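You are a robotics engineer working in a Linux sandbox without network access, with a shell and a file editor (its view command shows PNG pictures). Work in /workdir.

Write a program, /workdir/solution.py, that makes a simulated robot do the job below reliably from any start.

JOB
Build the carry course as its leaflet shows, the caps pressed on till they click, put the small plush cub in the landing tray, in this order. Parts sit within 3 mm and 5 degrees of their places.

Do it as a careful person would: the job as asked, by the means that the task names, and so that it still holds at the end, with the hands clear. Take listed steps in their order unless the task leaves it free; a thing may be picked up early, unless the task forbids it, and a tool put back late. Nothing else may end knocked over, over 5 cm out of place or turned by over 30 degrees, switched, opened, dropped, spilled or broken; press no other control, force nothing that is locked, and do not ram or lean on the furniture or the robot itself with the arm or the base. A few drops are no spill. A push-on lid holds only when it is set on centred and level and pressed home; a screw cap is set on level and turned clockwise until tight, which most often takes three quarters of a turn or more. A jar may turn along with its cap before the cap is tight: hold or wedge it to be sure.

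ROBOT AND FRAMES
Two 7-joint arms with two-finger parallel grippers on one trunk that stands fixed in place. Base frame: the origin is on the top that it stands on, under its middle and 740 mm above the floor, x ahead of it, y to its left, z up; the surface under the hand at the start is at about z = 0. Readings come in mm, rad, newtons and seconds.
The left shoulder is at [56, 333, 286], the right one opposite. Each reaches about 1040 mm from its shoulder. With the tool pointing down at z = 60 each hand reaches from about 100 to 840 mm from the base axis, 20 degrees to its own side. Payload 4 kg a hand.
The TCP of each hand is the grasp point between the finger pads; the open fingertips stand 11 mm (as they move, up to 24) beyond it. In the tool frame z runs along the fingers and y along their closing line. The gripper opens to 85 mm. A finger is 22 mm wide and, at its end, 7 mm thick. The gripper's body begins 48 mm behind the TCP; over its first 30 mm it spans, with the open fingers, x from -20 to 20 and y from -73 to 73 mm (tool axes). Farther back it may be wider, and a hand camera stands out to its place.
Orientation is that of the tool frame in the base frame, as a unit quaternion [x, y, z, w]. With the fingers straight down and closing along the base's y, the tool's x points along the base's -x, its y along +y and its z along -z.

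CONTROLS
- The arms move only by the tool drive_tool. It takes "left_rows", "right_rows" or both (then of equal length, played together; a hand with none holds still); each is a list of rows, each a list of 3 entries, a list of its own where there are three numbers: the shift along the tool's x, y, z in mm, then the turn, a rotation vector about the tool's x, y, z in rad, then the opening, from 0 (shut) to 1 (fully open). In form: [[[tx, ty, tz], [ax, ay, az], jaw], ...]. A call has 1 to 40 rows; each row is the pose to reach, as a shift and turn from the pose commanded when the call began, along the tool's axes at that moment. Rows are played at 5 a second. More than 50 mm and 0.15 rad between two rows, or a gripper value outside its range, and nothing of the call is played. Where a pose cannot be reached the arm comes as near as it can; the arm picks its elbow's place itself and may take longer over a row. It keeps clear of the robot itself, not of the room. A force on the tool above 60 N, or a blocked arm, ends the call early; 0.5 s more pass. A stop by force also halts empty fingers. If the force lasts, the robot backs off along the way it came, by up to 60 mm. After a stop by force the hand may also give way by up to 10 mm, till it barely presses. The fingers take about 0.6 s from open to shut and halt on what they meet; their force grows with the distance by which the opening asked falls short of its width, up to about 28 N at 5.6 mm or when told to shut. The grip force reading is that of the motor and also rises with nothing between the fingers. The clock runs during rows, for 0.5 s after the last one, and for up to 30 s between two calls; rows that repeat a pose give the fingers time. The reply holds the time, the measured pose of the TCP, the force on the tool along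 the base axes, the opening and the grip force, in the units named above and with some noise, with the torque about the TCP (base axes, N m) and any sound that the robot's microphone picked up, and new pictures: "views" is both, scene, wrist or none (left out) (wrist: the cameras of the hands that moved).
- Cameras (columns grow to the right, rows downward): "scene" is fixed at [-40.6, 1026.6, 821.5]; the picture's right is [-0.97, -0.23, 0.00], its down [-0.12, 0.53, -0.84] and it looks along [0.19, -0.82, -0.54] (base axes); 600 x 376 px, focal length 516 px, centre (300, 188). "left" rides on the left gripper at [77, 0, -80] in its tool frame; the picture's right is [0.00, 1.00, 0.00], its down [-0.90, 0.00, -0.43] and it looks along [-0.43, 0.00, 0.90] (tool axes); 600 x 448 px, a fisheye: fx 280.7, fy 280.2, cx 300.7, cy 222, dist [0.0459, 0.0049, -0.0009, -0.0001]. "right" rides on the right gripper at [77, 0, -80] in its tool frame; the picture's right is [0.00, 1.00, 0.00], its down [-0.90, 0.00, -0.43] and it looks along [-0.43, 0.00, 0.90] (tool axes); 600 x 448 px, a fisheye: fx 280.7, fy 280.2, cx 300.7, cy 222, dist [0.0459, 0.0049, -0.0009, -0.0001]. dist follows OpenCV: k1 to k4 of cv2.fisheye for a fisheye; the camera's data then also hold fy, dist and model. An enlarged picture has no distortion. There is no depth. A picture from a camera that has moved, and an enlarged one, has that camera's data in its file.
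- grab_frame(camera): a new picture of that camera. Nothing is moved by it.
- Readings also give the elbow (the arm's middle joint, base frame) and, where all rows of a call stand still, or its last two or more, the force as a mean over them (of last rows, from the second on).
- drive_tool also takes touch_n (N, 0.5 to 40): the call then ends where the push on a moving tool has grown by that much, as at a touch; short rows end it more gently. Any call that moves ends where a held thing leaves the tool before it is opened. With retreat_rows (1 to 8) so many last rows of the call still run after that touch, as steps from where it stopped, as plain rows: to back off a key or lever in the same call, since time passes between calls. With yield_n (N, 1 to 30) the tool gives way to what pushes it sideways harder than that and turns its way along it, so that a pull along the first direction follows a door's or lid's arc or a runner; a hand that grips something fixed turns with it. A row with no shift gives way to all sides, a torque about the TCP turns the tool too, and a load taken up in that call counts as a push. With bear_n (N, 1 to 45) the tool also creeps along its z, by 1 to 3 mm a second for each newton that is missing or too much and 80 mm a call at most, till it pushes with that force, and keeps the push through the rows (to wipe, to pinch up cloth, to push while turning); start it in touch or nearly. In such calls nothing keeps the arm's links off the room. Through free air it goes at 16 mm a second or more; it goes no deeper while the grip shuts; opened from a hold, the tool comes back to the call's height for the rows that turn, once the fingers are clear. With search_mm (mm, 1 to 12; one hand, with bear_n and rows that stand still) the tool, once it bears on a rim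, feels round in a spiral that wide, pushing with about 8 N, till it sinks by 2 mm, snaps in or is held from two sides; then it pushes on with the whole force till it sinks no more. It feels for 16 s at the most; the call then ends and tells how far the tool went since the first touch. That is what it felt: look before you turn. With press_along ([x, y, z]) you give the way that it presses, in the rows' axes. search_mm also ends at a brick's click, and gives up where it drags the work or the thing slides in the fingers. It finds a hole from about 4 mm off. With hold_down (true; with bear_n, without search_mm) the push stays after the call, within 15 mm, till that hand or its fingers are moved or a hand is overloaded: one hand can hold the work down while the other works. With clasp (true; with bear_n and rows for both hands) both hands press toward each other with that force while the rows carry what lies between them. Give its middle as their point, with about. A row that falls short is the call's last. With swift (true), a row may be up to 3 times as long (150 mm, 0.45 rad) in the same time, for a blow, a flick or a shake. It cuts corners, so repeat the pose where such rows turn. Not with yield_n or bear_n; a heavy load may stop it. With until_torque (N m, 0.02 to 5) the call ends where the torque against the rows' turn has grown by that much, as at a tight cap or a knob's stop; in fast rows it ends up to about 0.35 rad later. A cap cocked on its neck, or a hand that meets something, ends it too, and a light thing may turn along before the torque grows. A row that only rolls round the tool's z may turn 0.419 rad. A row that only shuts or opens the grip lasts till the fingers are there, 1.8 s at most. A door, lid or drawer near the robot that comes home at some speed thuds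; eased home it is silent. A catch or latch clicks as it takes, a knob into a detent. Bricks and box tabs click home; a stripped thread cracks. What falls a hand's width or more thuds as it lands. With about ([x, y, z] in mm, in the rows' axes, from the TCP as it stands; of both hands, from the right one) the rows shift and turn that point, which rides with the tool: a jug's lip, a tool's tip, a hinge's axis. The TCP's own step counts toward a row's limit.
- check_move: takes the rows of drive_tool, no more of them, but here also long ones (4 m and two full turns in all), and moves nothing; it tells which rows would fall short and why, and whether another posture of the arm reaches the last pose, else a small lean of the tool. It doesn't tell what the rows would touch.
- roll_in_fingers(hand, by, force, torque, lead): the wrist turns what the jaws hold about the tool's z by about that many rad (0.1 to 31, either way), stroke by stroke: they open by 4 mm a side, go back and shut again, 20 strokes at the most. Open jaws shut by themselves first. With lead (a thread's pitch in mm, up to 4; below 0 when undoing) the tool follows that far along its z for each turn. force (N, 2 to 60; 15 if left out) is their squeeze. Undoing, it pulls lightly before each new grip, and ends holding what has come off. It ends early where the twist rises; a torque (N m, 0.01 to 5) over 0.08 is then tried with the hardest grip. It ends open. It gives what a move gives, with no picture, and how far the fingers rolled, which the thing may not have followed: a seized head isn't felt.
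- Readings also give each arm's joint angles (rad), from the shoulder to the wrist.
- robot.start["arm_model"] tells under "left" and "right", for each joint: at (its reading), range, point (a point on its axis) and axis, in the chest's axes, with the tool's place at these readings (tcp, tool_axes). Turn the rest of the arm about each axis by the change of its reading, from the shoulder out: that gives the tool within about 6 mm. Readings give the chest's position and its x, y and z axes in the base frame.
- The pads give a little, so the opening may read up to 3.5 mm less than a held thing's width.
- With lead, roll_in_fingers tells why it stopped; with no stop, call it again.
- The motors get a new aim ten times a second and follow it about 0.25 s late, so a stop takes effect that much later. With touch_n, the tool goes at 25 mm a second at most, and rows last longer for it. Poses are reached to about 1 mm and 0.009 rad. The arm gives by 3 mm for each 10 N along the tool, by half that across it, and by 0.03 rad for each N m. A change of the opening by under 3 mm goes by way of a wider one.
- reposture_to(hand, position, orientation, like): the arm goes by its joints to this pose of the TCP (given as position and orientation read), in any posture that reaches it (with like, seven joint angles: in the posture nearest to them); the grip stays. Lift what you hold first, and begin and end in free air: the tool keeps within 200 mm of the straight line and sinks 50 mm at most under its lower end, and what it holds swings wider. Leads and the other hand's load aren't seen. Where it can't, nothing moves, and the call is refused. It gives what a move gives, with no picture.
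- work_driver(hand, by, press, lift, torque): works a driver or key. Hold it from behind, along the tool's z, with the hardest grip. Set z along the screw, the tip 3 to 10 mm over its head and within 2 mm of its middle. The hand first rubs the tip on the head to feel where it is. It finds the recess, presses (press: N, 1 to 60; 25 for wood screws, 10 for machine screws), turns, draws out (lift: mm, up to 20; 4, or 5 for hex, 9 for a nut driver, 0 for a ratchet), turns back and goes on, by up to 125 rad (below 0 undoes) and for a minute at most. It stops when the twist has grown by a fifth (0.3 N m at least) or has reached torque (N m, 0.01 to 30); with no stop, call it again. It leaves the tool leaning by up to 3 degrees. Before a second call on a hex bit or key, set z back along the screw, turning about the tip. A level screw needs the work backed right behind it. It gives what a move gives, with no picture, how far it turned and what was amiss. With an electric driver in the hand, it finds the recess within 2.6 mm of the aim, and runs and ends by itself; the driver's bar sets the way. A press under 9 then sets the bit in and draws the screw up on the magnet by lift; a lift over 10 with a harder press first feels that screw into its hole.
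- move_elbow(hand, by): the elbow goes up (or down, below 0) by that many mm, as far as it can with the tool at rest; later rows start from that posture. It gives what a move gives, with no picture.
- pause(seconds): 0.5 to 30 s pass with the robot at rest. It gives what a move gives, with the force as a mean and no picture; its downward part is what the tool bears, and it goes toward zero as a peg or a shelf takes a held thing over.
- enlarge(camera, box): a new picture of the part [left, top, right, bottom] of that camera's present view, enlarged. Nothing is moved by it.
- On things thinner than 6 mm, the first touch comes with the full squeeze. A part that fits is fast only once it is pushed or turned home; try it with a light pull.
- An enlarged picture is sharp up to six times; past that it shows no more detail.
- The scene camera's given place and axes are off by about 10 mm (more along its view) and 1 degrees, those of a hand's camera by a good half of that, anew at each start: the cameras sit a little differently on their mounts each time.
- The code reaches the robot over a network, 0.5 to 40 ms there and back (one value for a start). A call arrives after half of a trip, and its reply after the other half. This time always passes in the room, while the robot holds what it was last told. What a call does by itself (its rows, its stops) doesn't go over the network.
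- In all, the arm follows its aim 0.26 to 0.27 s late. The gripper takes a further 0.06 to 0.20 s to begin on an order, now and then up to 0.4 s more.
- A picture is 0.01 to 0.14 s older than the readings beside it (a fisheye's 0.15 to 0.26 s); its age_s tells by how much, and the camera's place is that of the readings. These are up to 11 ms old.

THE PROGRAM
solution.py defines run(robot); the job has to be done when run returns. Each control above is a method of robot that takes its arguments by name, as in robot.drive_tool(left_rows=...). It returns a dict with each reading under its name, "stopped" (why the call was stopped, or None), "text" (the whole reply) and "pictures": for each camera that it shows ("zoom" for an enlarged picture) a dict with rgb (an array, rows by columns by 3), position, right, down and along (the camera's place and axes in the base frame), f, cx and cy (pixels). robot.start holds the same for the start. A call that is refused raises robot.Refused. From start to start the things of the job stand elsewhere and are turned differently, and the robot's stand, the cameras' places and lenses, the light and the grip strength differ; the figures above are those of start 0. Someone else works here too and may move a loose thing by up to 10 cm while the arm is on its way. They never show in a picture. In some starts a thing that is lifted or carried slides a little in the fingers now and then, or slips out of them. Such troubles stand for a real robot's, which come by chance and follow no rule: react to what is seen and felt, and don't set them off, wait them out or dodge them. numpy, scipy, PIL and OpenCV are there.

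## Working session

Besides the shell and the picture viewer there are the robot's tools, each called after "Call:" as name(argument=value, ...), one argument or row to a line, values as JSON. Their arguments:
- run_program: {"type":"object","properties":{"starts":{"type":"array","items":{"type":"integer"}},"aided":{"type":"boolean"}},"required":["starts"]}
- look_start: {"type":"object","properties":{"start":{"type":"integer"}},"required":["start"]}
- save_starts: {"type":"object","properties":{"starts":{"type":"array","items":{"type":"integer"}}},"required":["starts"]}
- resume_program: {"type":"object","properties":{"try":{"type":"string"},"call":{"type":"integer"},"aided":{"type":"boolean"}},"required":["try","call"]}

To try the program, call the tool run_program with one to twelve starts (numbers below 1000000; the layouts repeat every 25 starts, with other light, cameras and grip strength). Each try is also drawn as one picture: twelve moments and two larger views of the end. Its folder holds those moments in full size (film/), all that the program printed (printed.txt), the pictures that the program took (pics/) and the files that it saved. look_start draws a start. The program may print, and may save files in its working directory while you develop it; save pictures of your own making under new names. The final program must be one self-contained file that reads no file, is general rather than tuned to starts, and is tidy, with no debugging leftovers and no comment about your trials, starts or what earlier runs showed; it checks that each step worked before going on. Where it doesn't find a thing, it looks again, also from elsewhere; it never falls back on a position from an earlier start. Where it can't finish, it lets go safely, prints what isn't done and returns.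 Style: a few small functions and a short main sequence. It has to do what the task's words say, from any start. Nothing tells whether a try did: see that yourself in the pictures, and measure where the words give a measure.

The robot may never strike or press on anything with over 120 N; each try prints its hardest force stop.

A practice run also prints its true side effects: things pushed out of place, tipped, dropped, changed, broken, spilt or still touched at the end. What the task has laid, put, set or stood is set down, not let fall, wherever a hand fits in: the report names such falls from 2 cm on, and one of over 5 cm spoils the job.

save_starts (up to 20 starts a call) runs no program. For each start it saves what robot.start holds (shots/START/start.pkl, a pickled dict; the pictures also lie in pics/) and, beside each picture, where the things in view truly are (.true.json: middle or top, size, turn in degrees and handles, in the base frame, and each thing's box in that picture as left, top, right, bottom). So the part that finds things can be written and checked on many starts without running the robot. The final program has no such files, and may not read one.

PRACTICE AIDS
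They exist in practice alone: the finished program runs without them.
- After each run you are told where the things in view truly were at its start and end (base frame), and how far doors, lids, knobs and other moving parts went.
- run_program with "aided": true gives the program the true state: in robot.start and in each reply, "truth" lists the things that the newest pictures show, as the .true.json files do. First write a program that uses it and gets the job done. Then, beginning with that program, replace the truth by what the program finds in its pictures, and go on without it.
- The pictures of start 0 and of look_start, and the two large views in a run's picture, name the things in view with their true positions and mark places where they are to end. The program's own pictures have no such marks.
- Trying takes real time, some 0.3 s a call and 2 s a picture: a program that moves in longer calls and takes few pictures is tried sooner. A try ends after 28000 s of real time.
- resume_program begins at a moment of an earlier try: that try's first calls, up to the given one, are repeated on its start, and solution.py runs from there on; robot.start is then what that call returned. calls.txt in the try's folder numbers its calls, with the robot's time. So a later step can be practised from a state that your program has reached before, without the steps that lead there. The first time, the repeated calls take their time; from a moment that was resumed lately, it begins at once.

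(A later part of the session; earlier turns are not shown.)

```bash
cd /workdir/dev; cat p1_geometry.py p2_things.py
```

```text
"""Build the carry course (posts, crossbar, caps, tray) and put the plush cub in the tray.

Both hand cameras are first calibrated on the board. Each part is then found in a picture,
gripped where the hand has most room, measured again in the fingers, lowered by touch and
checked in its seat. Lengths are in mm and angles in rad. Poses are 4 x 4 matrices; a part's
own frame lies in the middle of its underside, z up, x along its length.
"""
from contextlib import suppress
from dataclasses import dataclass
from functools import cache
from itertools import chain, islice, product

import cv2
import numpy as np
from numpy.linalg import inv, norm
from scipy.spatial.transform import Rotation


class Trouble(Exception):
    """A step did not work out."""


class Cramped(Trouble):
    """The fingers found no room beside a thing."""


# ---------------------------------------------------------------------------- geometry

def frame(place=(0, 0, 0), turn=(0, 0, 0)):
    pose = np.eye(4)
    pose[:3, :3] = cv2.Rodrigues(np.array(turn, float))[0]
    pose[:3, 3] = place
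    return pose


def level(x=0, y=0, z=0, yaw=0):
    return frame((x, y, z), (0, 0, yaw))


def downward(x, y, z, yaw, tilt=0):
    """A tool pose with the fingers down, tilted about their closing line."""
    return level(x, y, z, yaw) @ frame(turn=(0, np.pi - tilt, 0))


def raised(pose, height):
    return level(z=height) @ pose


def backed(pose, distance):
    return pose @ level(z=-distance)


def apply(pose, points):
    return np.asarray(points, float) @ pose[:3, :3].T + pose[:3, 3]


def offset(start, end):
    """The shift and the turn from one pose to another, in the first one's axes."""
    step = inv(start) @ end
    return step[:3, 3], Rotation.from_matrix(step[:3, :3]).as_rotvec()


def apart(one, other):
    return norm(one[:3, 3] - other[:3, 3])


def heading(pose):
    return np.arctan2(-pose[0, 1], pose[1, 1])


def wrapped(angle):
    return (angle + np.pi) % (2 * np.pi) - np.pi


def between(start, end, shift=40, turn=0.12):
    """Poses on the straight way to end, at most that far from each other."""
    way, swing = offset(start, end)
    count = int(max(norm(way) / shift, norm(swing) / turn)) + 1
    return [start @ frame(way * i / count, swing * i / count) for i in range(1, count + 1)]


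def rings(profile, x=0, y=0):
    """Points on a turned body, given as (radius, height) pairs."""
    around = np.linspace(0, 2 * np.pi, 48, endpoint=False)
    return np.array([(x + r * np.cos(a), y + r * np.sin(a), z) for r, z in profile for a in around])


def block(xs, ys, zs, rounding=0):
    """Points on a block; its upright edges may be rounded off by that much more."""
    if not rounding:
        return np.array(list(product(xs, ys, zs)), float)
    return np.vstack([rings([(rounding, z) for z in zs], x, y) for x, y in product(xs, ys)])


def solid(centre, half, radius=0, turn=(0, 0, 0)):
    """Something to keep clear of: a box that is swollen by radius."""
    return frame(centre, turn), np.array(half, float), radius


def room(poses, balls, solids):
    """How far a body of balls (x, y, z, radius) stays from the solids: a row for each of its poses."""
    places, halves, radii = (np.array(column) for column in zip(*solids))
    inward = (inv(places) @ np.array(poses)[:, None])[..., :3, :]
    beyond = abs(inward[..., :3] @ balls[:, :3].T + inward[..., 3:]) - halves[..., None]
    distance = np.sqrt((np.maximum(beyond, 0) ** 2).sum(2)) + np.minimum(beyond.max(2), 0)
    return (distance - balls[:, 3]).min(2) - radii


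# ---------------------------------------------------------------------------- the things

FAIRLY_SURE = 0.45


@dataclass(eq=False)
class Kind:
    """What is known of one kind of thing."""
    name: str
    solids: list            # its bulk
    shapes: list = ()       # convex point clouds with their colours, for fitting its edges
    shows: float = 1        # the share of these edges that it does not hide itself
    sure: float = FAIRLY_SURE   # the share of them that has to be found
    mixups: list = ()       # how a fit of it may be off
    patches: list = ()      # (colour, x, y, half length, half width, weight), seen from above
    patch_height: float = 0
    score: float = 0.5      # how well the patches have to match
    sight: float = 750      # from how far away it is looked for
    yaws: tuple = (0,)      # the turns in which the patches are tried
    rests: tuple = (level(),)   # how it may lie where the patches show
    holds: list = ()        # (x, y, yaw) of the fingers on it
    tip_heights: tuple = ()
    openings: tuple = ()
    slants: list = ()       # tool poses on it for turning it over
    righted: tuple = ()     # how it is then set down: if it lay on its side, and if upside down
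    shut: float = 0         # the opening that is asked for to hold it
    width: float = 0        # between the fingers that hold it
    release: float = 0      # the opening that lets it go in its seat
    depth: float = 0        # how far it slides into its seat
    sag: float = 0          # extra room under it, in case it slides down in the fingers
    alike: tuple = (0, np.pi)   # turns that leave it looking the same
    count: int = 1

    def points(self, pose):
        return apply(pose, np.vstack([cloud for cloud, _ in self.shapes]))

    def balls(self, pose):
        """Its bulk as balls (x, y, z, radius)."""
        balls = []
        for place, half, radius in self.solids:
            spread = [np.linspace(-h, h, int(h / 8) + 1 + (h > 0)) for h in half]
            balls += [(*point, radius) for point in apply(pose @ place, block(*spread))]
        return np.array(balls)


@dataclass(eq=False)
class Thing:
    kind: Kind
    pose: np.ndarray
    seated: bool = False

    def solids(self):
        return [(self.pose @ pose, half, radius) for pose, half, radius in self.kind.solids]


def turns(step, start=0, end=360):
    return tuple(np.radians(np.arange(start, end, step)))


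def tipped(back, height, degrees=90, yaw=0):
    """A turned part that is tipped over, its own x pointing down."""
    return level(yaw=yaw) @ frame((-back, 0, height), (0, np.radians(degrees), 0))


def slanted(x, z, degrees):
    """The two tool poses that put the fingertips there in a part's frame, at that angle to its axis."""
    return [backed(downward(x, 0, z, 0, np.radians(degrees)), 24) @ level(yaw=yaw) for yaw in (0, np.pi)]


ROUND = turns(30)


BOARD = Kind(
    "board",
    solids=[solid((0, 0, 8), (90, 210, 8))]
    + [solid((x, 0, 14), (0, 0, 14), 14) for x in (-58, 58)]
    + [solid((x, -125, 16), (0, 0, 15), 4) for x in (-66, 66)],
    shapes=[(block((-90, 90), (-210, 210), (16,)), None),
            (block((-42.2, 42.2), (63.2, 183), (16,), 14), "green"),
            (np.array([(-10.2, -28.5, 16), (10.2, -28.5, 16), (0, -45, 16)]), "dark")]
    + [(rings([(19.1, 16), (19.1, 17), (12.5, 40)], x), "dark") for x in (-58, 58)],
    patches=[("green", 0, 123, 54, 72, 0.6), ("wood", 0, -85, 88, 123, 0.6),
             ("wood", -73, 123, 15, 85, 0.1), ("wood", 73, 123, 15, 85, 0.1),
             ("wood", -100, 0, 8, 210, -0.2), ("wood", 100, 0, 8, 210, -0.2)],
    patch_height=16, yaws=turns(5))

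HOLDER = Kind(
    "post holder",
    solids=[solid((0, 0, 11), (60, 22, 11))],
    shapes=[(block((-60, 60), (-22, 22), heights), None) for heights in ((22,), (0, 22))],
    patches=[("wood", 0, 0, 58, 19, 1), ("wood", 0, -33, 58, 7, -0.5), ("wood", 0, 33, 58, 7, -0.5),
             ("wood", -70, 0, 6, 19, -0.2), ("wood", 70, 0, 6, 19, -0.2)],
    patch_height=19, yaws=turns(6, 0, 180))

LEAFLET = Kind(
    "leaflet",
    solids=[solid((48, 0, 133), (0, 225, 141), 5, (0, 0.35, 0)),
            solid((145, 0, 133), (0, 225, 141), 5, (0, -0.35, 0))],
    patches=[("white", 9, 0, 8, 205, 1), ("table", -12, 0, 9, 205, 0.3), ("white", -12, 0, 9, 205, -1),
             ("white", 9, -228, 8, 12, -0.2), ("white", 9, 228, 8, 12, -0.2)],
    yaws=turns(2, -44, 46))

BOOKS = [Kind(
    "book",
    solids=[solid((0, 0, 7), (146, 106, 7), 1)],
    patches=[(colour, -95, 0, 50, 90, 0.5), ("table", -95, 0, 50, 105, -0.5),
             ("table", -155, 0, 10, 105, 0.3), (colour, -155, 0, 10, 105, -0.3),
             ("table", -95, -115, 50, 10, 0.15), ("table", -95, 115, 50, 10, 0.15)],
    patch_height=14, score=0.78, sight=600, yaws=turns(3, -21, 22)) for colour in ("dark", "white")]

POST = Kind(
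    "post",
    solids=[solid((0, 0, 65), (0, 0, 58), 8)],
    shapes=[(rings([(7.2, 0), (8, 0.8), (8, 105.2)]), None), (rings([(7.9, 105.4)]), None),
            (rings([(3.95, 106), (3.95, 129), (3, 130)]), None)],
    sure=0.6,
    mixups=[level(0, y, 53 + z) @ frame((x, 0, 0), (0, pitch, 0)) @ frame(turn=(flip, 0, 0)) @ level(z=-53)
            for flip, y, z, (x, pitch) in product((0, np.pi), (0, -5, 5), (0, -8, 8, -16, 16),
                                                  ((0, 0), *product((-8, 8), (-0.15, 0.15))))],
    patches=[("steel", 0, 0, 54, 6, 1.3), ("steel", 0, -17, 50, 5, -0.6), ("steel", 0, 17, 50, 5, -0.6),
             ("steel", -85, 0, 12, 6, -0.3), ("steel", 85, 0, 12, 6, -0.3)],
    patch_height=10, sight=540, yaws=turns(4, 0, 180),
    rests=[tipped(middle, 8, yaw=yaw) for middle in (48, 60) for yaw in (0, np.pi)]
    + [level(x) for x in (-54, -42, -30, 30, 42, 54)],
    holds=[(0, 0, yaw) for yaw in ROUND]
    + [(x, x * roll, roll + yaw) for x, roll in ((-8.5, 0), (-4.5, 0), (-7, -0.2), (-7, 0.2)) for yaw in (0, np.pi)],
    tip_heights=(72, 52, 32, 84, 8), openings=(38, 24), width=16, release=36, depth=24, sag=40, alike=ROUND, count=2)

BAR = Kind(
    "crossbar",
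    solids=[solid((0, 0, 6), (75, 11, 6))],
    shapes=[(block((-75, 75), (-11, 11), (0, 12)), "striped")]
    + [(block((14 * s, 40 * s), (-11, 11), (12,)), "white") for s in (-1, 1)]
    + [(rings([(4.5, 12)], x), None) for x in (-58, 58)],
    patches=[("red", x, 0, 13, 9, 0.25) for x in (-57, 0, 57)]
    + [("white", x, 0, 11, 9, 0.2) for x in (-27, 27)]
    + [("red", x, 0, 9, 9, -0.3) for x in (-27, 27)],
    patch_height=10, yaws=turns(5, 0, 180),
    holds=[(x, 0, yaw) for x in range(-45, 46, 15) for yaw in (0, np.pi)],
    tip_heights=(2, 5), openings=(38, 27), width=22, release=38, depth=25)

CAP = Kind(
    "cap",
    solids=[solid((0, 0, 11), (0, 0, 3), 11)],
    shapes=[(rings([(10.5, 0)] + [(4 + 6.5 * np.cos(a), 14.5 + 7.5 * np.sin(a)) for a in turns(15, 0, 91)]),
             "yellow")],
    mixups=[level(z=11, yaw=yaw) @ frame(turn=(0.4, 0, 0)) @ level(z=-11, yaw=-yaw) for yaw in turns(60)],
    patches=[("yellow", 0, 0, 8, 8, 1.2), ("yellow", 0, 0, 24, 24, -1)], patch_height=13,
    rests=[level(), tipped(0, 22, 180)]
    + [tipped(11, height, degrees, yaw) for height, degrees in ((10.5, 90), (13, 102)) for yaw in turns(45)],
    holds=[(0, 0, yaw) for yaw in turns(15)], tip_heights=(4, 8), openings=(37, 27),
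    slants=slanted(2, 7.5, 53) + slanted(2, 7.5, 67) + slanted(6, 10, 90)
    + [level(yaw=yaw) @ grip for yaw in ROUND for grip in slanted(1, 13, 145) + slanted(0, 16, 180)[:1]],
    righted=(tipped(0, 3.3, 18), tipped(11, 15.3, 110)),
    width=21, release=37, depth=13, alike=ROUND, count=2)

TRAY = Kind(
    "tray",
    solids=[solid((0, 0, 2), (75, 54, 2)), solid((0, 0, 2), (13, 79, 2))]
    + [solid((x, 0, 17), (1.5, 54, 17)) for x in (-73.5, 73.5)]
    + [solid((0, y, 17), (75, 1.5, 17)) for y in (-52.5, 52.5)],
    shapes=[(np.vstack([block((-65.3, 65.3), (-43.6, 43.6), heights, rounding)
                        for heights, rounding in (((0,), 6), ((4, 33.8), 10))]), "orange")]
    + [(block((-13, 13), (54 * s, 78.5 * s), (4,)), "orange") for s in (-1, 1)]
    + [(rings([(4.6, 4)], 0, y), None) for y in (-66, 66)],
    shows=0.65,
    patches=[("orange", 0, 0, 72, 51, 1.6), ("orange", 0, 0, 92, 70, -1)],
    patch_height=22, sight=540, yaws=turns(5, 0, 180),
    holds=[(x, y, yaw) for x in (-73.5, 73.5) for y in (0, -20, 20) for yaw in (-np.pi / 2, np.pi / 2)],
    tip_heights=(9,), openings=(26,), width=3, release=24, depth=18, sag=15)

CUB = Kind(
    "cub",
    solids=[solid((-5, 0, 22), (25, 5, 0), 27), solid((17, 0, 15), (5, 30, 0), 14)],
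    patches=[("white", -27, 0, 18, 18, 0.5), ("blue", 15, 0, 11, 30, 0.7), ("white", 42, 0, 8, 17, 0.2),
             ("blue", -25, 0, 18, 30, -0.3), ("white", 15, 0, 11, 30, -0.5)],
    patch_height=28, score=0.8, sight=540, yaws=turns(6),
    holds=[(-12, 0, yaw) for yaw in (0, np.pi)], tip_heights=(8, 16), openings=(85, 68),
    shut=22, width=22, release=64, depth=30)

# Places in the board's frame and in the holder's.
POST_SEATS = [level(x, 0, 16) for x in (58, -58)]
BAR_SEAT = level(0, 0, 121)
CAP_SEATS = [level(x, 0, 133) for x in (58, -58)]
TRAY_SEAT = level(0, -125, 16, np.pi / 2)
CUB_SEAT = raised(TRAY_SEAT, 4)
HOLDER_HOLES = [level(x, 0, 4) for x in (32, -32)]

# The robot's own columns, and its camera mast with foot and bracket.
ROBOT_SOLIDS = [solid((60, y, z), (0, 0, half), radius) for y in (-330, 330)
                for z, half, radius in ((80, 120, 48), (270, 20, 68))] + [
    solid((0, 0, 20), (0, 0, 20), 52), solid((-5, 0, 95), (78, 26, 16)),
    solid((-75, 0, 500), (0, 0, 420), 25, (0, -0.2, 0))]
TABLE = solid((0, 0, -50), (2000, 2000, 50))
CLUTTER = solid((0, 0, -36), (2000, 2000, 50))        # the height of what else may lie on it


WIDE_OPEN = 85
PALM = solid((0, 0, -98), (20, 73, 50))


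@cache
def hand_balls(opening):
    """The hand and the wrist as balls in the tool frame, the bulky ones with a margin."""
    balls = [(0, 0, -95, 46), (0, 0, -130, 50), (0, 0, -170, 55), (0, 0, -215, 55), (0, 0, -260, 55),
             (0, 0, -310, 68), (85, 0, -93, 32), (55, 0, -105, 24), (-45, 0, -110, 36),
             (60, -25, -160, 34), (60, 25, -160, 34)]
    for side in (-1, 1):
        pad = side * opening / 2
        for x, (z, thick) in product((-11, 0, 11), ((24, 7), (18, 12), (11, 13), (3, 15), (-5, 18), (-14, 22))):
            balls += [(x, pad, z, 0), (x, pad + side * thick, z, 0)]
        balls += [(0, pad + side * 14, -30, 20), (0, side * (40 + 0.15 * opening), -60, 25)]
    return np.array(balls, float)


def hand_shapes(gap):
    """The parts of the hand that its camera sees, as convex clouds in the tool frame."""
    tip = 23 - 12 * (gap / WIDE_OPEN) ** 3
    shapes = [block((-20, 20), (-45, 45), (-56, -78))]
    for side in (-1, 1):
        pad = side * (gap / 2 - 0.4)
        shapes += [block((-11, 11), (pad, pad + 8 * side), (tip, tip - 38)),
                   np.vstack([block((-11, 11), (pad + 2 * side, pad + 18 * side), (tip - 24, tip - 38)),
                              block((-18, 18), (12 * side, (45 + gap / 5) * side), (-56,))])]
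    return shapes


def loaded_balls(kind, grip):
    """The same for a hand that holds a part."""
    return np.vstack([hand_balls(kind.width)] + [kind.balls(inv(grip) @ level(z=-z)) for z in {0, kind.sag}])
```

```bash
cd /workdir/dev; cat p3_vision.py p4_arm.py
```

```text
# ---------------------------------------------------------------------------- seeing

CELL = 3
PLAN = np.dstack(np.meshgrid(np.arange(-201, 700, CELL), np.arange(-651, 652, CELL), indexing="ij"))
TABLE_COLOUR = np.array([135, 150, 160], np.float32)
HUES = {    # middle and half range of the hue in degrees, least and most saturation
    "red": (2, 12, 0.35, 2), "orange": (22, 6.5, 0.45, 2), "wood": (34, 5.5, 0.35, 2),
    "yellow": (51, 11, 0.28, 2), "green": (125, 30, 0.3, 2), "blue": (217, 15, 0.55, 2),
    "table": (205, 35, 0.07, 0.35)}
GREYS = {"white": (-0.04, 110), "steel": (-0.11, 60)}      # least warmth and least brightness
# How far a guess may be off, along and about three axes.
FLAT = (30, 30, 0, 0, 0, 0.3)
LOOSE = (30, 30, 10, 0.2, 0.2, 0.3)
LENS = (6, 6, 6, 0.012, 0.012, 0.012, 0.003)


def likeness(rgb, colour):
    """How much each colour looks like the named one, from 0 to 1."""
    def above(value, limit, soft):
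        return np.clip(0.5 + (value - limit) / soft, 0, 1)

    if colour == "striped":
        return np.maximum(likeness(rgb, "red"), likeness(rgb, "white"))
    hue, saturation, value = cv2.split(cv2.cvtColor(np.nan_to_num(rgb), cv2.COLOR_RGB2HSV))
    if colour == "dark":
        return above(95, value, 40) * above(0.5, saturation, 0.2) * np.isfinite(rgb[..., 0])
    if colour in GREYS:
        warmth = np.nan_to_num(rgb[..., 0] - rgb[..., 2]) / (value + 1)
        return (above(0.28, saturation, 0.1) * above(warmth, GREYS[colour][0], 0.06)
                * above(value, GREYS[colour][1], 30))
    middle, spread, least, most = HUES[colour]
    return (above(spread, abs((hue - middle + 180) % 360 - 180), 4) * above(value, 35, 20)
            * above(saturation, least, least / 2) * above(most, saturation, 0.1))


class Camera:
    """What is learnt of a hand camera: its colour cast, and how it truly sits and magnifies."""

    def __init__(self):
        self.gain = np.ones(3, np.float32)
        self.error = np.zeros(7)


class View:
    """One picture of a hand camera."""

    def __init__(self, picture, camera, given=None):
        self.data, self.camera, self.given = picture, camera, given
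        if given is None:
            axes = np.array([picture[axis] for axis in ("right", "down", "along")]).T
            self.given = frame(picture["position"], Rotation.from_matrix(axes).as_rotvec())
        self.rgb = cv2.GaussianBlur(picture["rgb"].astype(np.float32), (0, 0), 0.8)

    def eye(self):
        return self.given @ frame(self.camera.error[:3], self.camera.error[3:6])

    def project(self, points):
        data, seen = self.data, apply(inv(self.eye()), points)
        if "dist" in data:
            aside = np.hypot(seen[..., 0], seen[..., 1]) + 1e-9
            angle = np.arctan2(aside, seen[..., 2])
            scale = angle * np.polyval([*data["dist"][::-1], 1], np.minimum(angle, 1.3) ** 2) / aside
        else:
            scale = 1 / np.maximum(seen[..., 2], 1e-3)
        focal = np.array([data["f"], data.get("fy", data["f"])]) * (1 + self.camera.error[6])
        return seen[..., :2] * scale[..., None] * focal + (data["cx"], data["cy"])

    def colours(self, pixels):
        """The colours at a table of pixel places; nan outside the picture."""
        found = cv2.remap(self.rgb, pixels.astype(np.float32), None, cv2.INTER_LINEAR,
                          borderValue=(np.nan,) * 3)
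        if "dist" in self.data:
            found[norm(pixels - (self.data["cx"], self.data["cy"]), axis=-1) > 310] = np.nan
        return found * self.camera.gain

    def in_sight(self, points):
        """The share of the points that lie in the picture and are not hidden by the hand."""
        return np.isfinite(self.colours(self.project(points)[None])).mean()

    def blank(self, cloud):
        """Leave out what a convex thing covers."""
        cv2.fillConvexPoly(self.rgb, cv2.convexHull(self.project(cloud).astype(np.int32)), (np.nan,) * 3)

    def plan(self, height, screens=()):
        """The picture as a map of the level plane at that height, without what the screens hide."""
        plan = self.colours(self.project(np.dstack([PLAN, np.full(PLAN.shape[:2], height)])))
        eye = self.eye()[:3, 3]
        for pose, half, radius in screens:
            rays = apply(pose, block(*np.outer(half + radius, (-1, 1)))) - eye
            shade = eye[:2] + rays[:, :2] * (eye[2] - height) / np.maximum(-rays[:, 2:], 30)
            cells = (shade - PLAN[0, 0])[:, ::-1] / CELL
            cv2.fillConvexPoly(plan, cv2.convexHull(cells.astype(np.int32)), (np.nan,) * 3)
        return plan

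    def balance(self):
        """Take the camera's colour cast from the table top."""
        rgb = self.plan(0)[(abs(PLAN - (250, 0)) < (200, 430)).all(-1)]
        grey = rgb[(rgb.max(1) > 50) & (rgb.min(1) > 0.6 * rgb.max(1))]
        self.camera.gain = self.camera.gain * TABLE_COLOUR / np.median(grey, axis=0)


def stencil(patches, yaw):
    """Weights that add up a turned pattern of patches, one table for each colour."""
    size = int(max(np.hypot(abs(x) + a, abs(y) + b) for _, x, y, a, b, _ in patches) / CELL) + 1
    cells = np.dstack(np.mgrid[-size:size + 1, -size:size + 1]) * CELL @ level(yaw=yaw)[:2, :2]
    tables = {}
    for colour, x, y, length, width, weight in patches:
        cover = np.clip(((length, width) - abs(cells - (x, y))) / CELL + 0.5, 0, 1).prod(-1)
        tables[colour] = tables.get(colour, 0) + weight * cover / cover.sum()
    return tables


def matches(view, kind, floor=0, screens=(), near=None):
    """Level poses at which the kind's pattern shows in the view, the best first."""
    plan = view.plan(floor + kind.patch_height, screens)
    maps = {colour: likeness(plan, colour) for colour in {patch[0] for patch in kind.patches}}
    scores = np.array([sum(cv2.filter2D(maps[colour], -1, table, borderType=cv2.BORDER_CONSTANT)
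                           for colour, table in stencil(kind.patches, yaw).items()) for yaw in kind.yaws])
    best = scores.max(0)
    if near is not None:
        best[norm(PLAN - near[:2, 3], axis=-1) > 30] = 0
    for _ in range(6):
        cell = np.unravel_index(best.argmax(), best.shape)
        if best[cell] < (kind.score if near is None else 0.5):
            return
        yield level(*PLAN[cell], floor, kind.yaws[scores[:, cell[0], cell[1]].argmax()])
        best[norm(PLAN - PLAN[cell], axis=-1) < (20 if kind is CAP else 45)] = 0


def outline(cloud, eye):
    """Points on a convex cloud's outline as seen from eye, and the outline's direction at each."""
    towards = Rotation.align_vectors([(0, 0, 1)], [cloud.mean(0) - eye])[0]
    rays = towards.apply(cloud - eye)
    flat = 1000 * rays[:, :2] / np.maximum(rays[:, 2:], 1)
    corners = cloud[cv2.convexHull(flat.astype(np.float32), returnPoints=False).ravel()]
    sides = np.roll(corners, -1, axis=0) - corners
    lengths = norm(sides, axis=1)
    ends = np.cumsum(lengths)
    along = np.linspace(0, ends[-1], int(np.clip(ends[-1] / 1.5, 24, 160)) + 2)[1:-1]
    side = np.searchsorted(ends, along)
    ways = sides[side] / lengths[side, None]
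    return corners[side] + ways * (along - ends[side] + lengths[side])[:, None], ways


def edges(view, cloud, colour, pose, reach):
    """Look up to reach mm across a shape's outline for its edge.

    Gives rows of: the point on the shape (3), the edge's pixel (2), the outward direction (2)
    and whether an edge was found. Points outside the picture are left out.
    """
    eye = apply(inv(pose), view.eye()[:3, 3])
    points, ways = outline(cloud, eye)
    pixels = view.project(apply(pose, points))
    along = view.project(apply(pose, points + 0.1 * ways)) - pixels
    outward = along[:, ::-1] * (1, -1) / (norm(along, axis=1, keepdims=True) + 1e-9)
    span = int(np.clip(reach * view.data["f"] / norm(cloud.mean(0) - eye), 2, 60))
    steps = np.arange(-span - 3, span + 4)
    rgb = view.colours(pixels[:, None] + steps[:, None] * outward[:, None])
    change = np.nan_to_num(norm(rgb[:, 2:] - rgb[:, :-2], axis=2))
    before, middle, after = change[:, 1:-3], change[:, 2:-2], change[:, 3:-1]
    strength = middle * (middle >= before) * (middle >= after)
    if colour:
        inside = likeness(rgb, colour)
        strength *= inside[:, :-6] - inside[:, 6:] > 0.4
    rows = np.arange(len(points))
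    best = (np.sqrt(strength) / (1 + (steps[3:-3] / span) ** 2)).argmax(1)
    a, b, c = before[rows, best], middle[rows, best], after[rows, best]
    across = best - span + np.clip((c - a) / (2 * (2 * b - a - c) + 1e-6), -0.5, 0.5)
    found = np.c_[points, pixels + across[:, None] * outward, outward, strength[rows, best] > 5]
    return found[np.isfinite(rgb[:, span + 3, 0])]


def wrong_way_up(view, pose):
    """Whether the view belies the pose of a standing cap: its dark bore shows just when it is upside down."""
    circles = apply(pose, rings([(radius, 22 * (pose[2, 2] > 0)) for radius in (1.5, 7)])).reshape(2, -1, 3)
    middle, rim = np.median(view.colours(view.project(circles))[..., 0], axis=1)
    return abs(pose[2, 2]) > 0.7 and (0.6 * rim - middle) * pose[2, 2] > 0


def fit(views, kind, guess, slack, pivot=None, reach=8):
    """Move a guessed pose till the kind's shapes lie on the edges in the views.

    slack tells how far the guess may be off along and about the pivot's axes; seven more values
    let the camera's error be learnt too. Gives the pose and the share of outline that was found.
    """
    camera, pivot = views[0].camera, level(*kind.points(guess).mean(0)) if pivot is None else pivot
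    scales, first_error = np.r_[slack, np.zeros(13 - len(slack))], camera.error
    basis = np.diag(scales)[scales > 0]

    def state(x):
        change = x @ basis
        camera.error = first_error + change[6:]
        return pivot @ frame(change[:3], change[3:6]) @ inv(pivot) @ guess

    def misfit(x):
        pose = state(x)
        return np.concatenate([((view.project(apply(pose, e[:, :3])) - e[:, 3:5]) * e[:, 5:7]).sum(1)
                               for view, e in zip(views, seen)])

    x = np.zeros(len(basis))
    for reach in np.geomspace(reach, 0.8, 5):
        seen = [np.vstack([edges(view, *shape, state(x), reach) for shape in kind.shapes]) for view in views]
        found = np.concatenate([e[:, 7] for e in seen])
        zoom = np.concatenate([np.full(len(e), view.data["f"] / apart(view.eye(), guess))
                               for view, e in zip(views, seen)])
        spread = np.maximum(0.35 * reach * zoom, 0.6)
        for _ in range(3):
            miss = misfit(x)
            slopes = np.array([misfit(x + 1e-3 * unit) - miss for unit in np.eye(len(x))]) / 1e-3
            weights = found / (spread ** 2 + miss ** 2) / 4
            x -= np.linalg.solve(slopes * weights @ slopes.T + np.eye(len(x)), slopes * weights @ miss + x)
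    share = (found * (abs(misfit(x)) < np.maximum(0.5 * zoom, 1))).sum() / max(len(found), 30) / kind.shows
    pose = state(x)
    if kind.alike is ROUND:     # its turn about its own axis does not show
        pose[:3, :3] = Rotation.align_vectors([pose[:3, 2]], [guess[:3, 2]])[0].as_matrix() @ guess[:3, :3]
    return pose, share / 2 if kind is CAP and wrong_way_up(views[0], pose) else share


def best_fit(views, kind, guesses, slack, pivot=None, reach=8):
    """The best of several fits: pose, share and the guess it came from. The first guess is favoured."""
    fits = [(*fit(views, kind, guess, slack, pivot, reach), guess) for guess in guesses]
    return max(fits, key=lambda found: found[1] + 0.04 * (found is fits[0]))


# ---------------------------------------------------------------------------- moving

MARGIN = 22         # room that the hand keeps on its way


class Arm:
    """One arm with its hand, its camera and what it holds."""

    def __init__(self, robot, side):
        self.robot, self.side, self.camera = robot, side, Camera()
        self.sign = 1 if side == "left" else -1
        self.shoulder = np.array([60, 330 * self.sign, 286])
        self.opening, self.board = WIDE_OPEN, None
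        self.held = self.grip = None        # the kind of thing in the hand, and the tool's pose on it
        self.heard = ""                     # since the fingers last moved
        self.tried = []                     # the poses in which it went to grip something
        self.read(robot.start)
        self.aim = self.pose
        self.sample = robot.start["pictures"][side]
        self.mount = inv(self.pose) @ View(self.sample, self.camera).given

    def read(self, reply):
        turn = Rotation.from_quat(reply[f"{self.side}_orientation"]).as_rotvec()
        self.pose = frame(reply[f"{self.side}_position"], turn)
        self.gap, self.squeeze = reply[f"{self.side}_finger_gap"], reply[f"{self.side}_grasp_force"]
        self.heard += str(reply.get("heard", ""))
        self.roll = self.sign * reply[f"{self.side}_joint angles"][6]

    def rows(self, poses):
        rows, last = [], np.zeros(3)
        for pose in poses:
            shift, turn = offset(self.aim, pose)
            if norm(turn - last) > np.pi:
                turn *= 1 - 2 * np.pi / norm(turn)
            rows.append([shift.tolist(), turn.tolist(), self.opening / WIDE_OPEN])
            last = turn
        return {f"{self.side}_rows": rows}

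    def can_follow(self, poses):
        picked = np.unique(np.linspace(0, len(poses) - 1, 40).round().astype(int))
        try:
            text = self.robot.check_move(**self.rows([poses[i] for i in picked]))["text"]
        except self.robot.Refused as refusal:
            note("check refused", refusal)  #D
            return False
        if "fall short" in text: note("check", text)  #D
        return "fall short" not in text

    def drive(self, poses, **touch):
        """Go through the poses. With touch_n a touch may end the move; tells whether one did."""
        for first in range(0, len(poses), 18):
            some = poses[first:first + 18]
            reply = self.robot.drive_tool(**self.rows(some), **touch)
            self.read(reply)
            short = reply["stopped"] or apart(self.pose, some[-1]) > 12
            self.aim = self.pose if short else some[-1]
            if self.held and (self.gap < 1.2 or self.squeeze < 1):
                name, self.held = self.held.name, None
                raise Trouble(f"the {name} is not in the fingers")
            if short and touch:
                return True
            if short:
                raise Trouble(f"the {self.side} arm did not get through")
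        return False

    def move(self, pose, step=20, **touch):
        return self.drive(between(self.aim, pose, step), **touch)

    def settle(self, pose):
        """Move to a pose, and make up for what the arm falls short by."""
        if self.move(pose, 5, touch_n=6):
            return
        for _ in range(3):
            miss = pose[:2, 3] - self.pose[:2, 3]
            if norm(miss) < 0.8:
                break
            self.drive([level(*0.6 * miss) @ self.aim] * 2)

    def set_opening(self, opening):
        self.held, self.heard, self.opening = None, "", min(opening, WIDE_OPEN)
        try:
            self.drive([self.aim])
        except Trouble:     # a slip may be reported a call late
            self.drive([self.aim])

    def look(self, points=None):
        """A picture taken at rest: the whole view, or enlarged round the points."""
        self.drive([self.aim] * 3)
        if points is None:
            picture = self.robot.grab_frame(camera=self.side)["pictures"][self.side]
        else:
            pixels = View(self.sample, self.camera, self.pose @ self.mount).project(points)
            low, high = pixels.min(0), pixels.max(0)
            half = np.clip((high - low).max() / 2 + 20, 55, 200)
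            middle = np.clip((low + high) / 2, half, np.array(self.sample["rgb"].shape[1::-1]) - half)
            box = [int(value) for value in (*(middle - half), *(middle + half))]
            picture = self.robot.enlarge(camera=self.side, box=box)["pictures"]["zoom"]
        view = View(picture, self.camera)
        for cloud in hand_shapes(self.gap):
            view.blank(apply(self.pose, cloud))
        return view

    def balls(self):
        """The hand and its load as balls in the tool frame."""
        return loaded_balls(self.held, self.grip) if self.held else hand_balls(self.opening)

    def tries_at(self, pose):
        """How often the fingers have already been sent to about that place."""
        return sum(apart(pose, old) < 12 and abs(pose[:3, 1] @ old[:3, 1]) > 0.9 for old in self.tried)

    def azimuth(self, pose):
        """The direction from the shoulder; behind the column it is counted round the outer side."""
        x, y, _ = pose[:3, 3] - self.shoulder
        return wrapped(np.arctan2(y, x) - self.sign * 0.8) + self.sign * 0.8

    def roll_at(self, pose):
        """The last joint's angle at that pose with the elbow up, mirrored for the right arm."""
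        return wrapped(np.pi + self.azimuth(backed(pose, 310)) - heading(pose))

    def slack(self, poses):
        """How far the poses keep from the near and the far end of the arm's reach."""
        stretch = norm(np.array(poses)[:, :3] @ (0, 0, -310, 1) - self.shoulder, axis=1)
        return min(stretch.min() - 250, 722 - stretch.max())

    def swing(self, start, end, roll):
        """Poses round the arm's column from start to end, turning the way that the wrist can."""
        ends = np.array([(norm(pose[:2, 3] - self.shoulder[:2]), self.azimuth(pose), pose[2, 3])
                         for pose in (start, end)])
        change = ends[1] - ends[0]
        yaw = roll + change[1] - wrapped(roll + change[1] - heading(end) + heading(start))
        rest = offset(start, level(yaw=-yaw) @ end)[1]
        count = int(max(norm(change * (1, ends[:, 0].max(), 1)) / 40, (abs(yaw) + norm(rest)) / 0.13)) + 1
        poses = []
        for share in np.arange(1, count + 1) / count:
            radius, azimuth, height = ends[0] + share * change
            poses.append(level(yaw=share * yaw) @ start @ frame(turn=share * rest))
            poses[-1][:3, 3] = (self.shoulder[0] + radius * np.cos(azimuth),
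                                self.shoulder[1] + radius * np.sin(azimuth), height)
        return poses

    def routes(self, start, end, roll, balls, solids):
        """Clear ways up from start, round the column and down to end; the lowest first."""
        solids = solids + [CLUTTER]
        ends = room([start, end], balls, solids).min(1)
        for height in (0, *range(int(min(start[2, 3], end[2, 3])) + 35, 420, 35)):
            first, last = (raised(pose, max(0, height - pose[2, 3])) for pose in (start, end))
            route = between(start, first) + self.swing(first, last, roll) + between(last, end)
            away = norm(np.array(route)[:, None, :2, 3] - (start[:2, 3], end[:2, 3]), axis=2)
            needed = np.minimum((ends + 0.25 * away).min(1) - 3, MARGIN)
            if self.slack(route) > 0 and (room(route, balls, solids).min(1) > needed).all():
                yield route

    def travel(self, end, solids):
        """Go to a pose by a clear way; the last stretch is felt for."""
        for route in islice(self.routes(self.aim, end, self.roll, self.balls(), solids), 4):
            if self.can_follow(route):
                self.drive(route[:-1])
                if self.drive(route[-1:], touch_n=8):
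                    raise Trouble(f"the {self.side} hand met something on its way")
                return
        raise Trouble(f"the {self.side} arm finds no clear way")

    def go_high(self, pose, solids):
        """Rise above everything and go to a high pose, with the elbow up."""
        if apart(self.pose, pose) < 5:
            return
        self.aim = self.pose
        if self.aim[2, 3] < pose[2, 3] - 15:
            rise = between(self.aim, raised(self.aim, pose[2, 3] - self.aim[2, 3]))
            if not self.can_follow(rise):
                with suppress(Trouble):
                    self.travel(pose, solids)
            with suppress(Trouble):
                self.move(raised(self.aim, pose[2, 3] - self.aim[2, 3]), 40)
        self.set_opening(WIDE_OPEN)
        like = [-self.sign * self.azimuth(pose), 0.2, 0, 1.6, 0, 1.3, self.sign * self.roll_at(pose)]
        self.read(self.robot.reposture_to(hand=self.side, position=pose[:3, 3].tolist(), like=like,
                                          orientation=Rotation.from_matrix(pose[:3, :3]).as_quat().tolist()))
        self.aim = pose
```

```bash
cd /workdir/dev; cat p5_scene.py
```

```text
# ---------------------------------------------------------------------------- finding things

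# High places to look from: side, x, y and heading.
USUAL = {"left": ("left", 400, 150, np.pi), "right": ("right", 400, -150, np.pi)}
LOOKOUTS = [*USUAL.values(), ("right", 300, -430, np.pi), ("left", 250, 130, np.pi), ("left", 330, 450, np.pi),
            ("right", 200, 60, 2.5), ("left", 60, 640, -1.9), ("left", 480, 330, np.pi), ("right", 480, -330, np.pi)]
HIGH = 350
LYING_ABOUT = (*BOOKS, BAR, CAP, TRAY, CUB)


def thorough_fit(views, kind, guesses, slack):
    """The best fit from the guesses; while it is poor, it is tried again from poses round about."""
    pose, share, _ = best_fit(views, kind, guesses, slack)
    for _ in range(2):
        others = [other for other in (pose @ mixup for mixup in kind.mixups) if other[2, 2] > pose[2, 2] - 1
                  and (slack is LOOSE or np.allclose(other[2], pose[2]))]
        if others and share < 0.75:
            pose, share, _ = best_fit(views, kind, others, slack, reach=4)
    return pose, share


def locate(arm, kind, guesses, sure):
    """Just how a thing lies, from two high views and some guesses; None if it is not there."""
    points, start = np.vstack([kind.points(guess) for guess in guesses]), arm.aim
    views = [arm.look(points)]
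    first, share, _ = best_fit(views, kind, guesses, LOOSE)
    note("  first", kind.name, guesses[0], first, share)  #D
    if share < 0.3 or views[0].in_sight(kind.points(first)) < 0.7:
        return None
    arm.move(level(-80, 80 * arm.sign) @ start, 40)
    views.append(arm.look(points))
    arm.move(start, 40)
    ray = views[0].eye()[:3, 3] - first[:3, 3]
    nearer = [level(*ray / ray[2] * rise) @ first for rise in (-14, 0, 14, 28)]
    propped, share = thorough_fit(views, kind, guesses + nearer, LOOSE)
    resting, resting_share = thorough_fit(views, kind, guesses, FLAT)
    note("located", kind.name, propped, share, resting, resting_share)  #D
    alike = abs(kind.points(propped) - kind.points(resting)).max() < 6
    if resting_share > sure and (alike or resting_share > 0.78 * share):
        return resting
    return propped if share > sure else None


class Bench:
    """The two arms, and the things that they have seen on the table."""

    def __init__(self, robot):
        self.arms = {side: Arm(robot, side) for side in ("right", "left")}
        self.things = []

    def waiting(self, kind):
        return [thing for thing in self.things if thing.kind is kind and not thing.seated]

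    def all_known(self, kind):
        return sum(thing.kind is kind for thing in self.things) == kind.count

    def record(self, kind, pose):
        """Take a thing into the list, in place of the nearest one known or else the one seen longest ago."""
        known = self.waiting(kind)
        same = [thing for thing in known if apart(thing.pose, pose) < 18]
        if same or self.all_known(kind):
            self.things.remove((same + known)[0])
        self.things.append(Thing(kind, pose))
        return self.things[-1]

    def solids(self, without=None):
        return [TABLE] + ROBOT_SOLIDS + [s for thing in self.things if thing is not without for s in thing.solids()]

    def park(self, arm):
        arm.go_high(downward(290, 480 * arm.sign, HIGH, np.pi), self.solids())

    def go_to(self, side, x, y, yaw):
        for arm in self.arms.values():
            if arm.side != side:
                self.park(arm)
        self.arms[side].go_high(downward(x, y, HIGH, yaw), self.solids())
        return self.arms[side]

    def call(self, arm):
        self.go_to(*USUAL[arm.side])

    def floor(self, pose):
        """The height of what lies under a pose: the board or the table."""
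        on_board = any((abs(apply(inv(board.pose), pose[:3, 3])[:2]) < (90, 210)).all()
                       for board in self.waiting(BOARD))
        return 16 * on_board

    def screens(self, kind):
        """What hides the table and could be taken for a thing of that kind."""
        tall = [thing for thing in self.things if thing.kind is LEAFLET or thing.seated and thing.kind is not TRAY]
        return ROBOT_SOLIDS + [solid for thing in tall if kind is not LEAFLET for solid in thing.solids()]

    def spots(self, view, kind):
        """Places on the table or the board at which a view seems to show a thing of that kind."""
        return (pose for floor in (0, 16) for pose in matches(view, kind, floor, self.screens(kind))
                if floor == (self.floor(pose) if kind.holds else 0) and apart(view.eye(), pose) < kind.sight)

    def notice(self, view, kind):
        """Bring the list of things of one kind up to date with a view."""
        missing = kind.count - sum(thing.kind is kind and thing.seated for thing in self.things)
        fits = (fit([view], kind, spot, FLAT) if kind.shapes else (spot, 1) for spot in self.spots(view, kind))
        seen = [self.record(kind, pose) for pose, _ in islice((f for f in fits if f[1] > kind.sure), missing)]
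        for thing in seen: note("sight", kind.name, thing.pose)  #D
        return seen

    def survey(self, lookout, kinds):
        """Look at the table from a high place, and note where the things of those kinds are."""
        arm = self.go_to(*lookout)
        view = arm.look()
        view.balance()
        for kind in kinds:
            self.notice(view, kind)
        return arm, view

    def search(self, arm, view, kind, hints):
        """Look closely at each place where a thing of that kind may be, and give the first that is there."""
        if not (kind.shapes and kind.holds):
            return next(iter(self.notice(view, kind)), None)
        hinted = [([hint], FAIRLY_SURE) for hint in hints]
        known = [([thing.pose], FAIRLY_SURE) for thing in self.waiting(kind)[::-1]]
        spots = (([spot @ rest for rest in kind.rests], kind.sure) for spot in self.spots(view, kind))
        trusted = kind is not CAP and self.all_known(kind)
        for guesses, sure in chain(hinted, *((known, spots) if trusted else (spots, known))):
            pose = locate(arm, kind, guesses, sure)
            if pose is not None and all(apart(pose, thing.pose) > 9 for thing in self.things if thing.seated):
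                return self.record(kind, pose)
        return None

    def find(self, kind, side="left", hints=()):
        """Look from one high place after another till a thing of that kind is found."""
        first = min(LOOKOUTS, key=lambda lookout: norm(hints[0][:2, 3] - lookout[1:3])) if hints else USUAL[side]
        for lookout in sorted(LOOKOUTS, key=lambda lookout: lookout is not first):
            thing = self.search(*self.survey(lookout, LYING_ABOUT if kind.holds else ()), kind, hints)
            if thing:
                return thing
        raise Trouble(f"the {kind.name} was not found")


def calibrate(bench, arm):
    """Learn how the hand camera sits, and just where the board is, from four views of it."""
    bench.find(LEAFLET, arm.side)
    board = bench.find(BOARD, arm.side)
    bench.call(arm)
    views = [arm.look(BOARD.points(board.pose))]
    for along, height, turn in ((-110, 170, -1.5), (0, 100, 0), (70, 200, 1.5)):
        spot = board.pose @ level(y=along * arm.sign)
        arm.travel(downward(*spot[:2, 3], height, arm.azimuth(spot) + np.pi + turn * arm.sign), bench.solids())
        views.append(arm.look(apply(spot, block((-90, 90), (-90, 90), (16,)))))
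    arm.board = board.pose
    for reach in (20, 8, 4):
        arm.board, share, _ = best_fit(views, BOARD, [arm.board], FLAT + LENS, reach=reach)
    note("calibrated", arm.side, arm.board, share, (arm.camera.error * [1, 1, 1, 1e3, 1e3, 1e3, 1e3]), arm.camera.gain)  #D
    if share < 0.7:
        raise Trouble(f"the {arm.side} camera could not be calibrated on the board")
    board.pose = arm.board


# ---------------------------------------------------------------------------- choosing a grip

TILTS = np.radians([0] + [sense * tilt for tilt in (12, 24, 36, 46, 56, 70, 90) for sense in (-1, 1)])
LEANS = [(0, 0, 0)] + [lean for angle in (0.3, -0.3, 0.65, -0.65) for lean in ((angle, 0, 0), (0, angle, 0))]


def hover(kind, pose):
    """Where the hand waits before a grip and after it."""
    return backed(pose, 85 if kind in (POST, CUB) else 60)


def lifted(pose):
    return backed(raised(pose, 28), 32)


def above_seat(kind, pose):
    return raised(pose, kind.depth + kind.sag + 26)


@cache
def grips(kind):
    """Tool poses on a part, each with its opening and with how much less well it holds."""
    found = [(grip, opening, 5) for grip in kind.slants for opening in kind.openings]
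    for (x, y, yaw), tilt, (rank, tip) in product(kind.holds, TILTS, enumerate(kind.tip_heights)):
        grip = backed(downward(x, y, tip + 10 * np.cos(tilt) + 11 * abs(np.sin(tilt)), yaw, tilt), 14)
        aside = abs(y if kind is TRAY else x) * (1 if kind.alike is ROUND else 0.08)
        if room([inv(grip)], kind.balls(level()), [PALM]).min() > 2:
            found += [(grip, opening, 3 * rank + 1.5 * narrow + aside) for narrow, opening in enumerate(kind.openings)]
    return found


def awkwardness(arm, kind, pose, opening, solids):
    """How tight a pose is for the hand, the arm's reach and its wrist; infinite if it can't be."""
    waiting, tilt = hover(kind, pose), np.arccos(np.clip(-pose[2, 2], -1, 1))
    if tilt > 0.87:
        return np.inf
    slack, roll = arm.slack([pose, waiting, raised(lifted(pose), 30)]), abs(arm.roll_at(pose))
    if slack < 0 or roll > 2.85:
        return np.inf
    poses = [pose, backed(pose, 15), backed(pose, 35), waiting, lifted(pose), raised(waiting, 70)]
    clear = room(poses, hand_balls(opening), solids).min(0)
    if clear.min() < 0.5:
        return np.inf
    return np.maximum(20 / (clear + 1) - 0.6, 0).sum() + 40 / (slack + 10) + 2 * max(roll - 1.8, 0) + 3 * tilt


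def best_end(arm, kind, seats, grip, solids):
    """Of several poses for a held thing, the one that suits the hand best, with its cost."""
    costs = [awkwardness(arm, kind, pose, kind.release, solids) + 0.3 * abs(arm.roll_at(pose))
             if pose[2, 2] < 0 else np.inf for pose in np.array(seats) @ grip]
    return min(costs), seats[np.argmin(costs)]


def plans(arm, thing, seats, solids):
    """Ways for an arm to take a thing to one of the seats: (cost, grip, opening, seat), the best first."""
    kind, found = thing.kind, []
    picks = [(cost + 6 * arm.tries_at(thing.pose @ grip) + awkwardness(arm, kind, thing.pose @ grip, opening, solids),
              grip, opening) for grip, opening, cost in grips(kind)]
    for cost, grip, opening in sorted((pick for pick in picks if pick[0] < np.inf), key=lambda pick: pick[0])[:60]:
        extra, end = best_end(arm, kind, seats, grip, solids)
        if extra < np.inf:
            found.append((cost + extra, grip, opening, end))
    return sorted(found, key=lambda plan: plan[0])


def choose(bench, thing, seats):
    """The best arm, grip, opening and end pose for which the whole way is clear and in reach, if any.

    The seats are given in the board's frame.
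    """
    kind, solids = thing.kind, bench.solids(without=thing)
    ends = np.array([seat @ level(yaw=yaw) for seat in seats for yaw in kind.alike])
    offers = {arm: plans(arm, thing, arm.board @ ends, solids) for arm in bench.arms.values()}
    note("offers", [(a.side, len(o), round(float(o[0][0]), 1) if o else None) for a, o in offers.items()])  #D
    for arm in sorted((arm for arm in offers if offers[arm]),
                      key=lambda arm: offers[arm][0][0] + 2 * (apart(arm.pose, thing.pose) > 600)):
        bench.call(arm)
        for cost, grip, opening, end in offers[arm][:30]:
            pose = thing.pose @ grip
            there = next(arm.routes(arm.aim, hover(kind, pose), arm.roll, hand_balls(opening), bench.solids()), None)
            carry = next(arm.routes(lifted(pose), above_seat(kind, end @ grip), arm.roll_at(pose),
                                    loaded_balls(kind, grip), solids), None)
            if there and carry and arm.can_follow(there + [pose] * 2 + carry + [end @ grip]):
                note("chosen", arm.side, cost, pose, end @ grip, opening)  #D
                return arm, grip, opening, end
            note("   no", cost, pose, bool(there), bool(carry))  #D
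    return None


def ease(kind, pose, walls):
    """How much room a thing has there, above all for fingers that come from above."""
    poses = sorted((pose @ grip for grip, _, _ in grips(kind)), key=lambda pose: pose[2, 2])[:120]
    for_fingers = room(poses, hand_balls(kind.openings[0]), walls).min(1).max()
    return min(for_fingers, 15) + 0.4 * min(room([pose], kind.balls(level()), walls).min(), 40)


def shoves(bench, thing):
    """Ways to push or drag a thing into the open with shut fingers: (cost, arm, first pose, last pose, dragged)."""
    kind, solids, balls = thing.kind, bench.solids(without=thing), thing.kind.balls(thing.pose)
    bottom, top = (balls[:, 2] - balls[:, 3]).min(), (balls[:, 2] + balls[:, 3]).max()
    walls = [(pose, half, radius) for pose, half, radius in solids if pose[2, 3] + half[2] + radius > bottom + 5]
    before = ease(kind, thing.pose, walls)
    shares = (0.3, 0.5, 0.73, 1) if top - bottom < 20 else (0.3, 0.5, 0.73) if top - bottom < 70 else ()
    for yaw, stroke in product(turns(15), (15, 30, 50)):
        way = [level(*distance * level(yaw=yaw)[:3, 0]) for distance in np.linspace(0, stroke, 6)]
        free, gain = room(way, balls, walls).min(1), ease(kind, way[-1] @ thing.pose, walls) - before
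        if free.min() < min(free[0], 0) - 0.5 or gain < 2:
            continue
        for arm, share, sense, lean in product(bench.arms.values(), shares, (0, np.pi), LEANS):
            line = level(*balls.mean(0)[:2], bottom + share * (top - bottom), yaw)
            along, aside, _ = apply(inv(line), balls[:, :3]).T
            behind = -6 if share == 1 else (along - balls[:, 3])[abs(aside) < 12 + balls[:, 3]].min() - 16
            first = line @ frame((behind, 0, 11 * norm(lean)), lean) @ downward(0, 0, 24, sense)
            last = level(*(stroke + 5) * line[:3, 0]) @ first
            tight = max(awkwardness(arm, kind, pose, 0, solids) for pose in (first, last))
            yield tight + 8 * share + 20 * norm(lean) - gain, arm, first, last, share == 1
```

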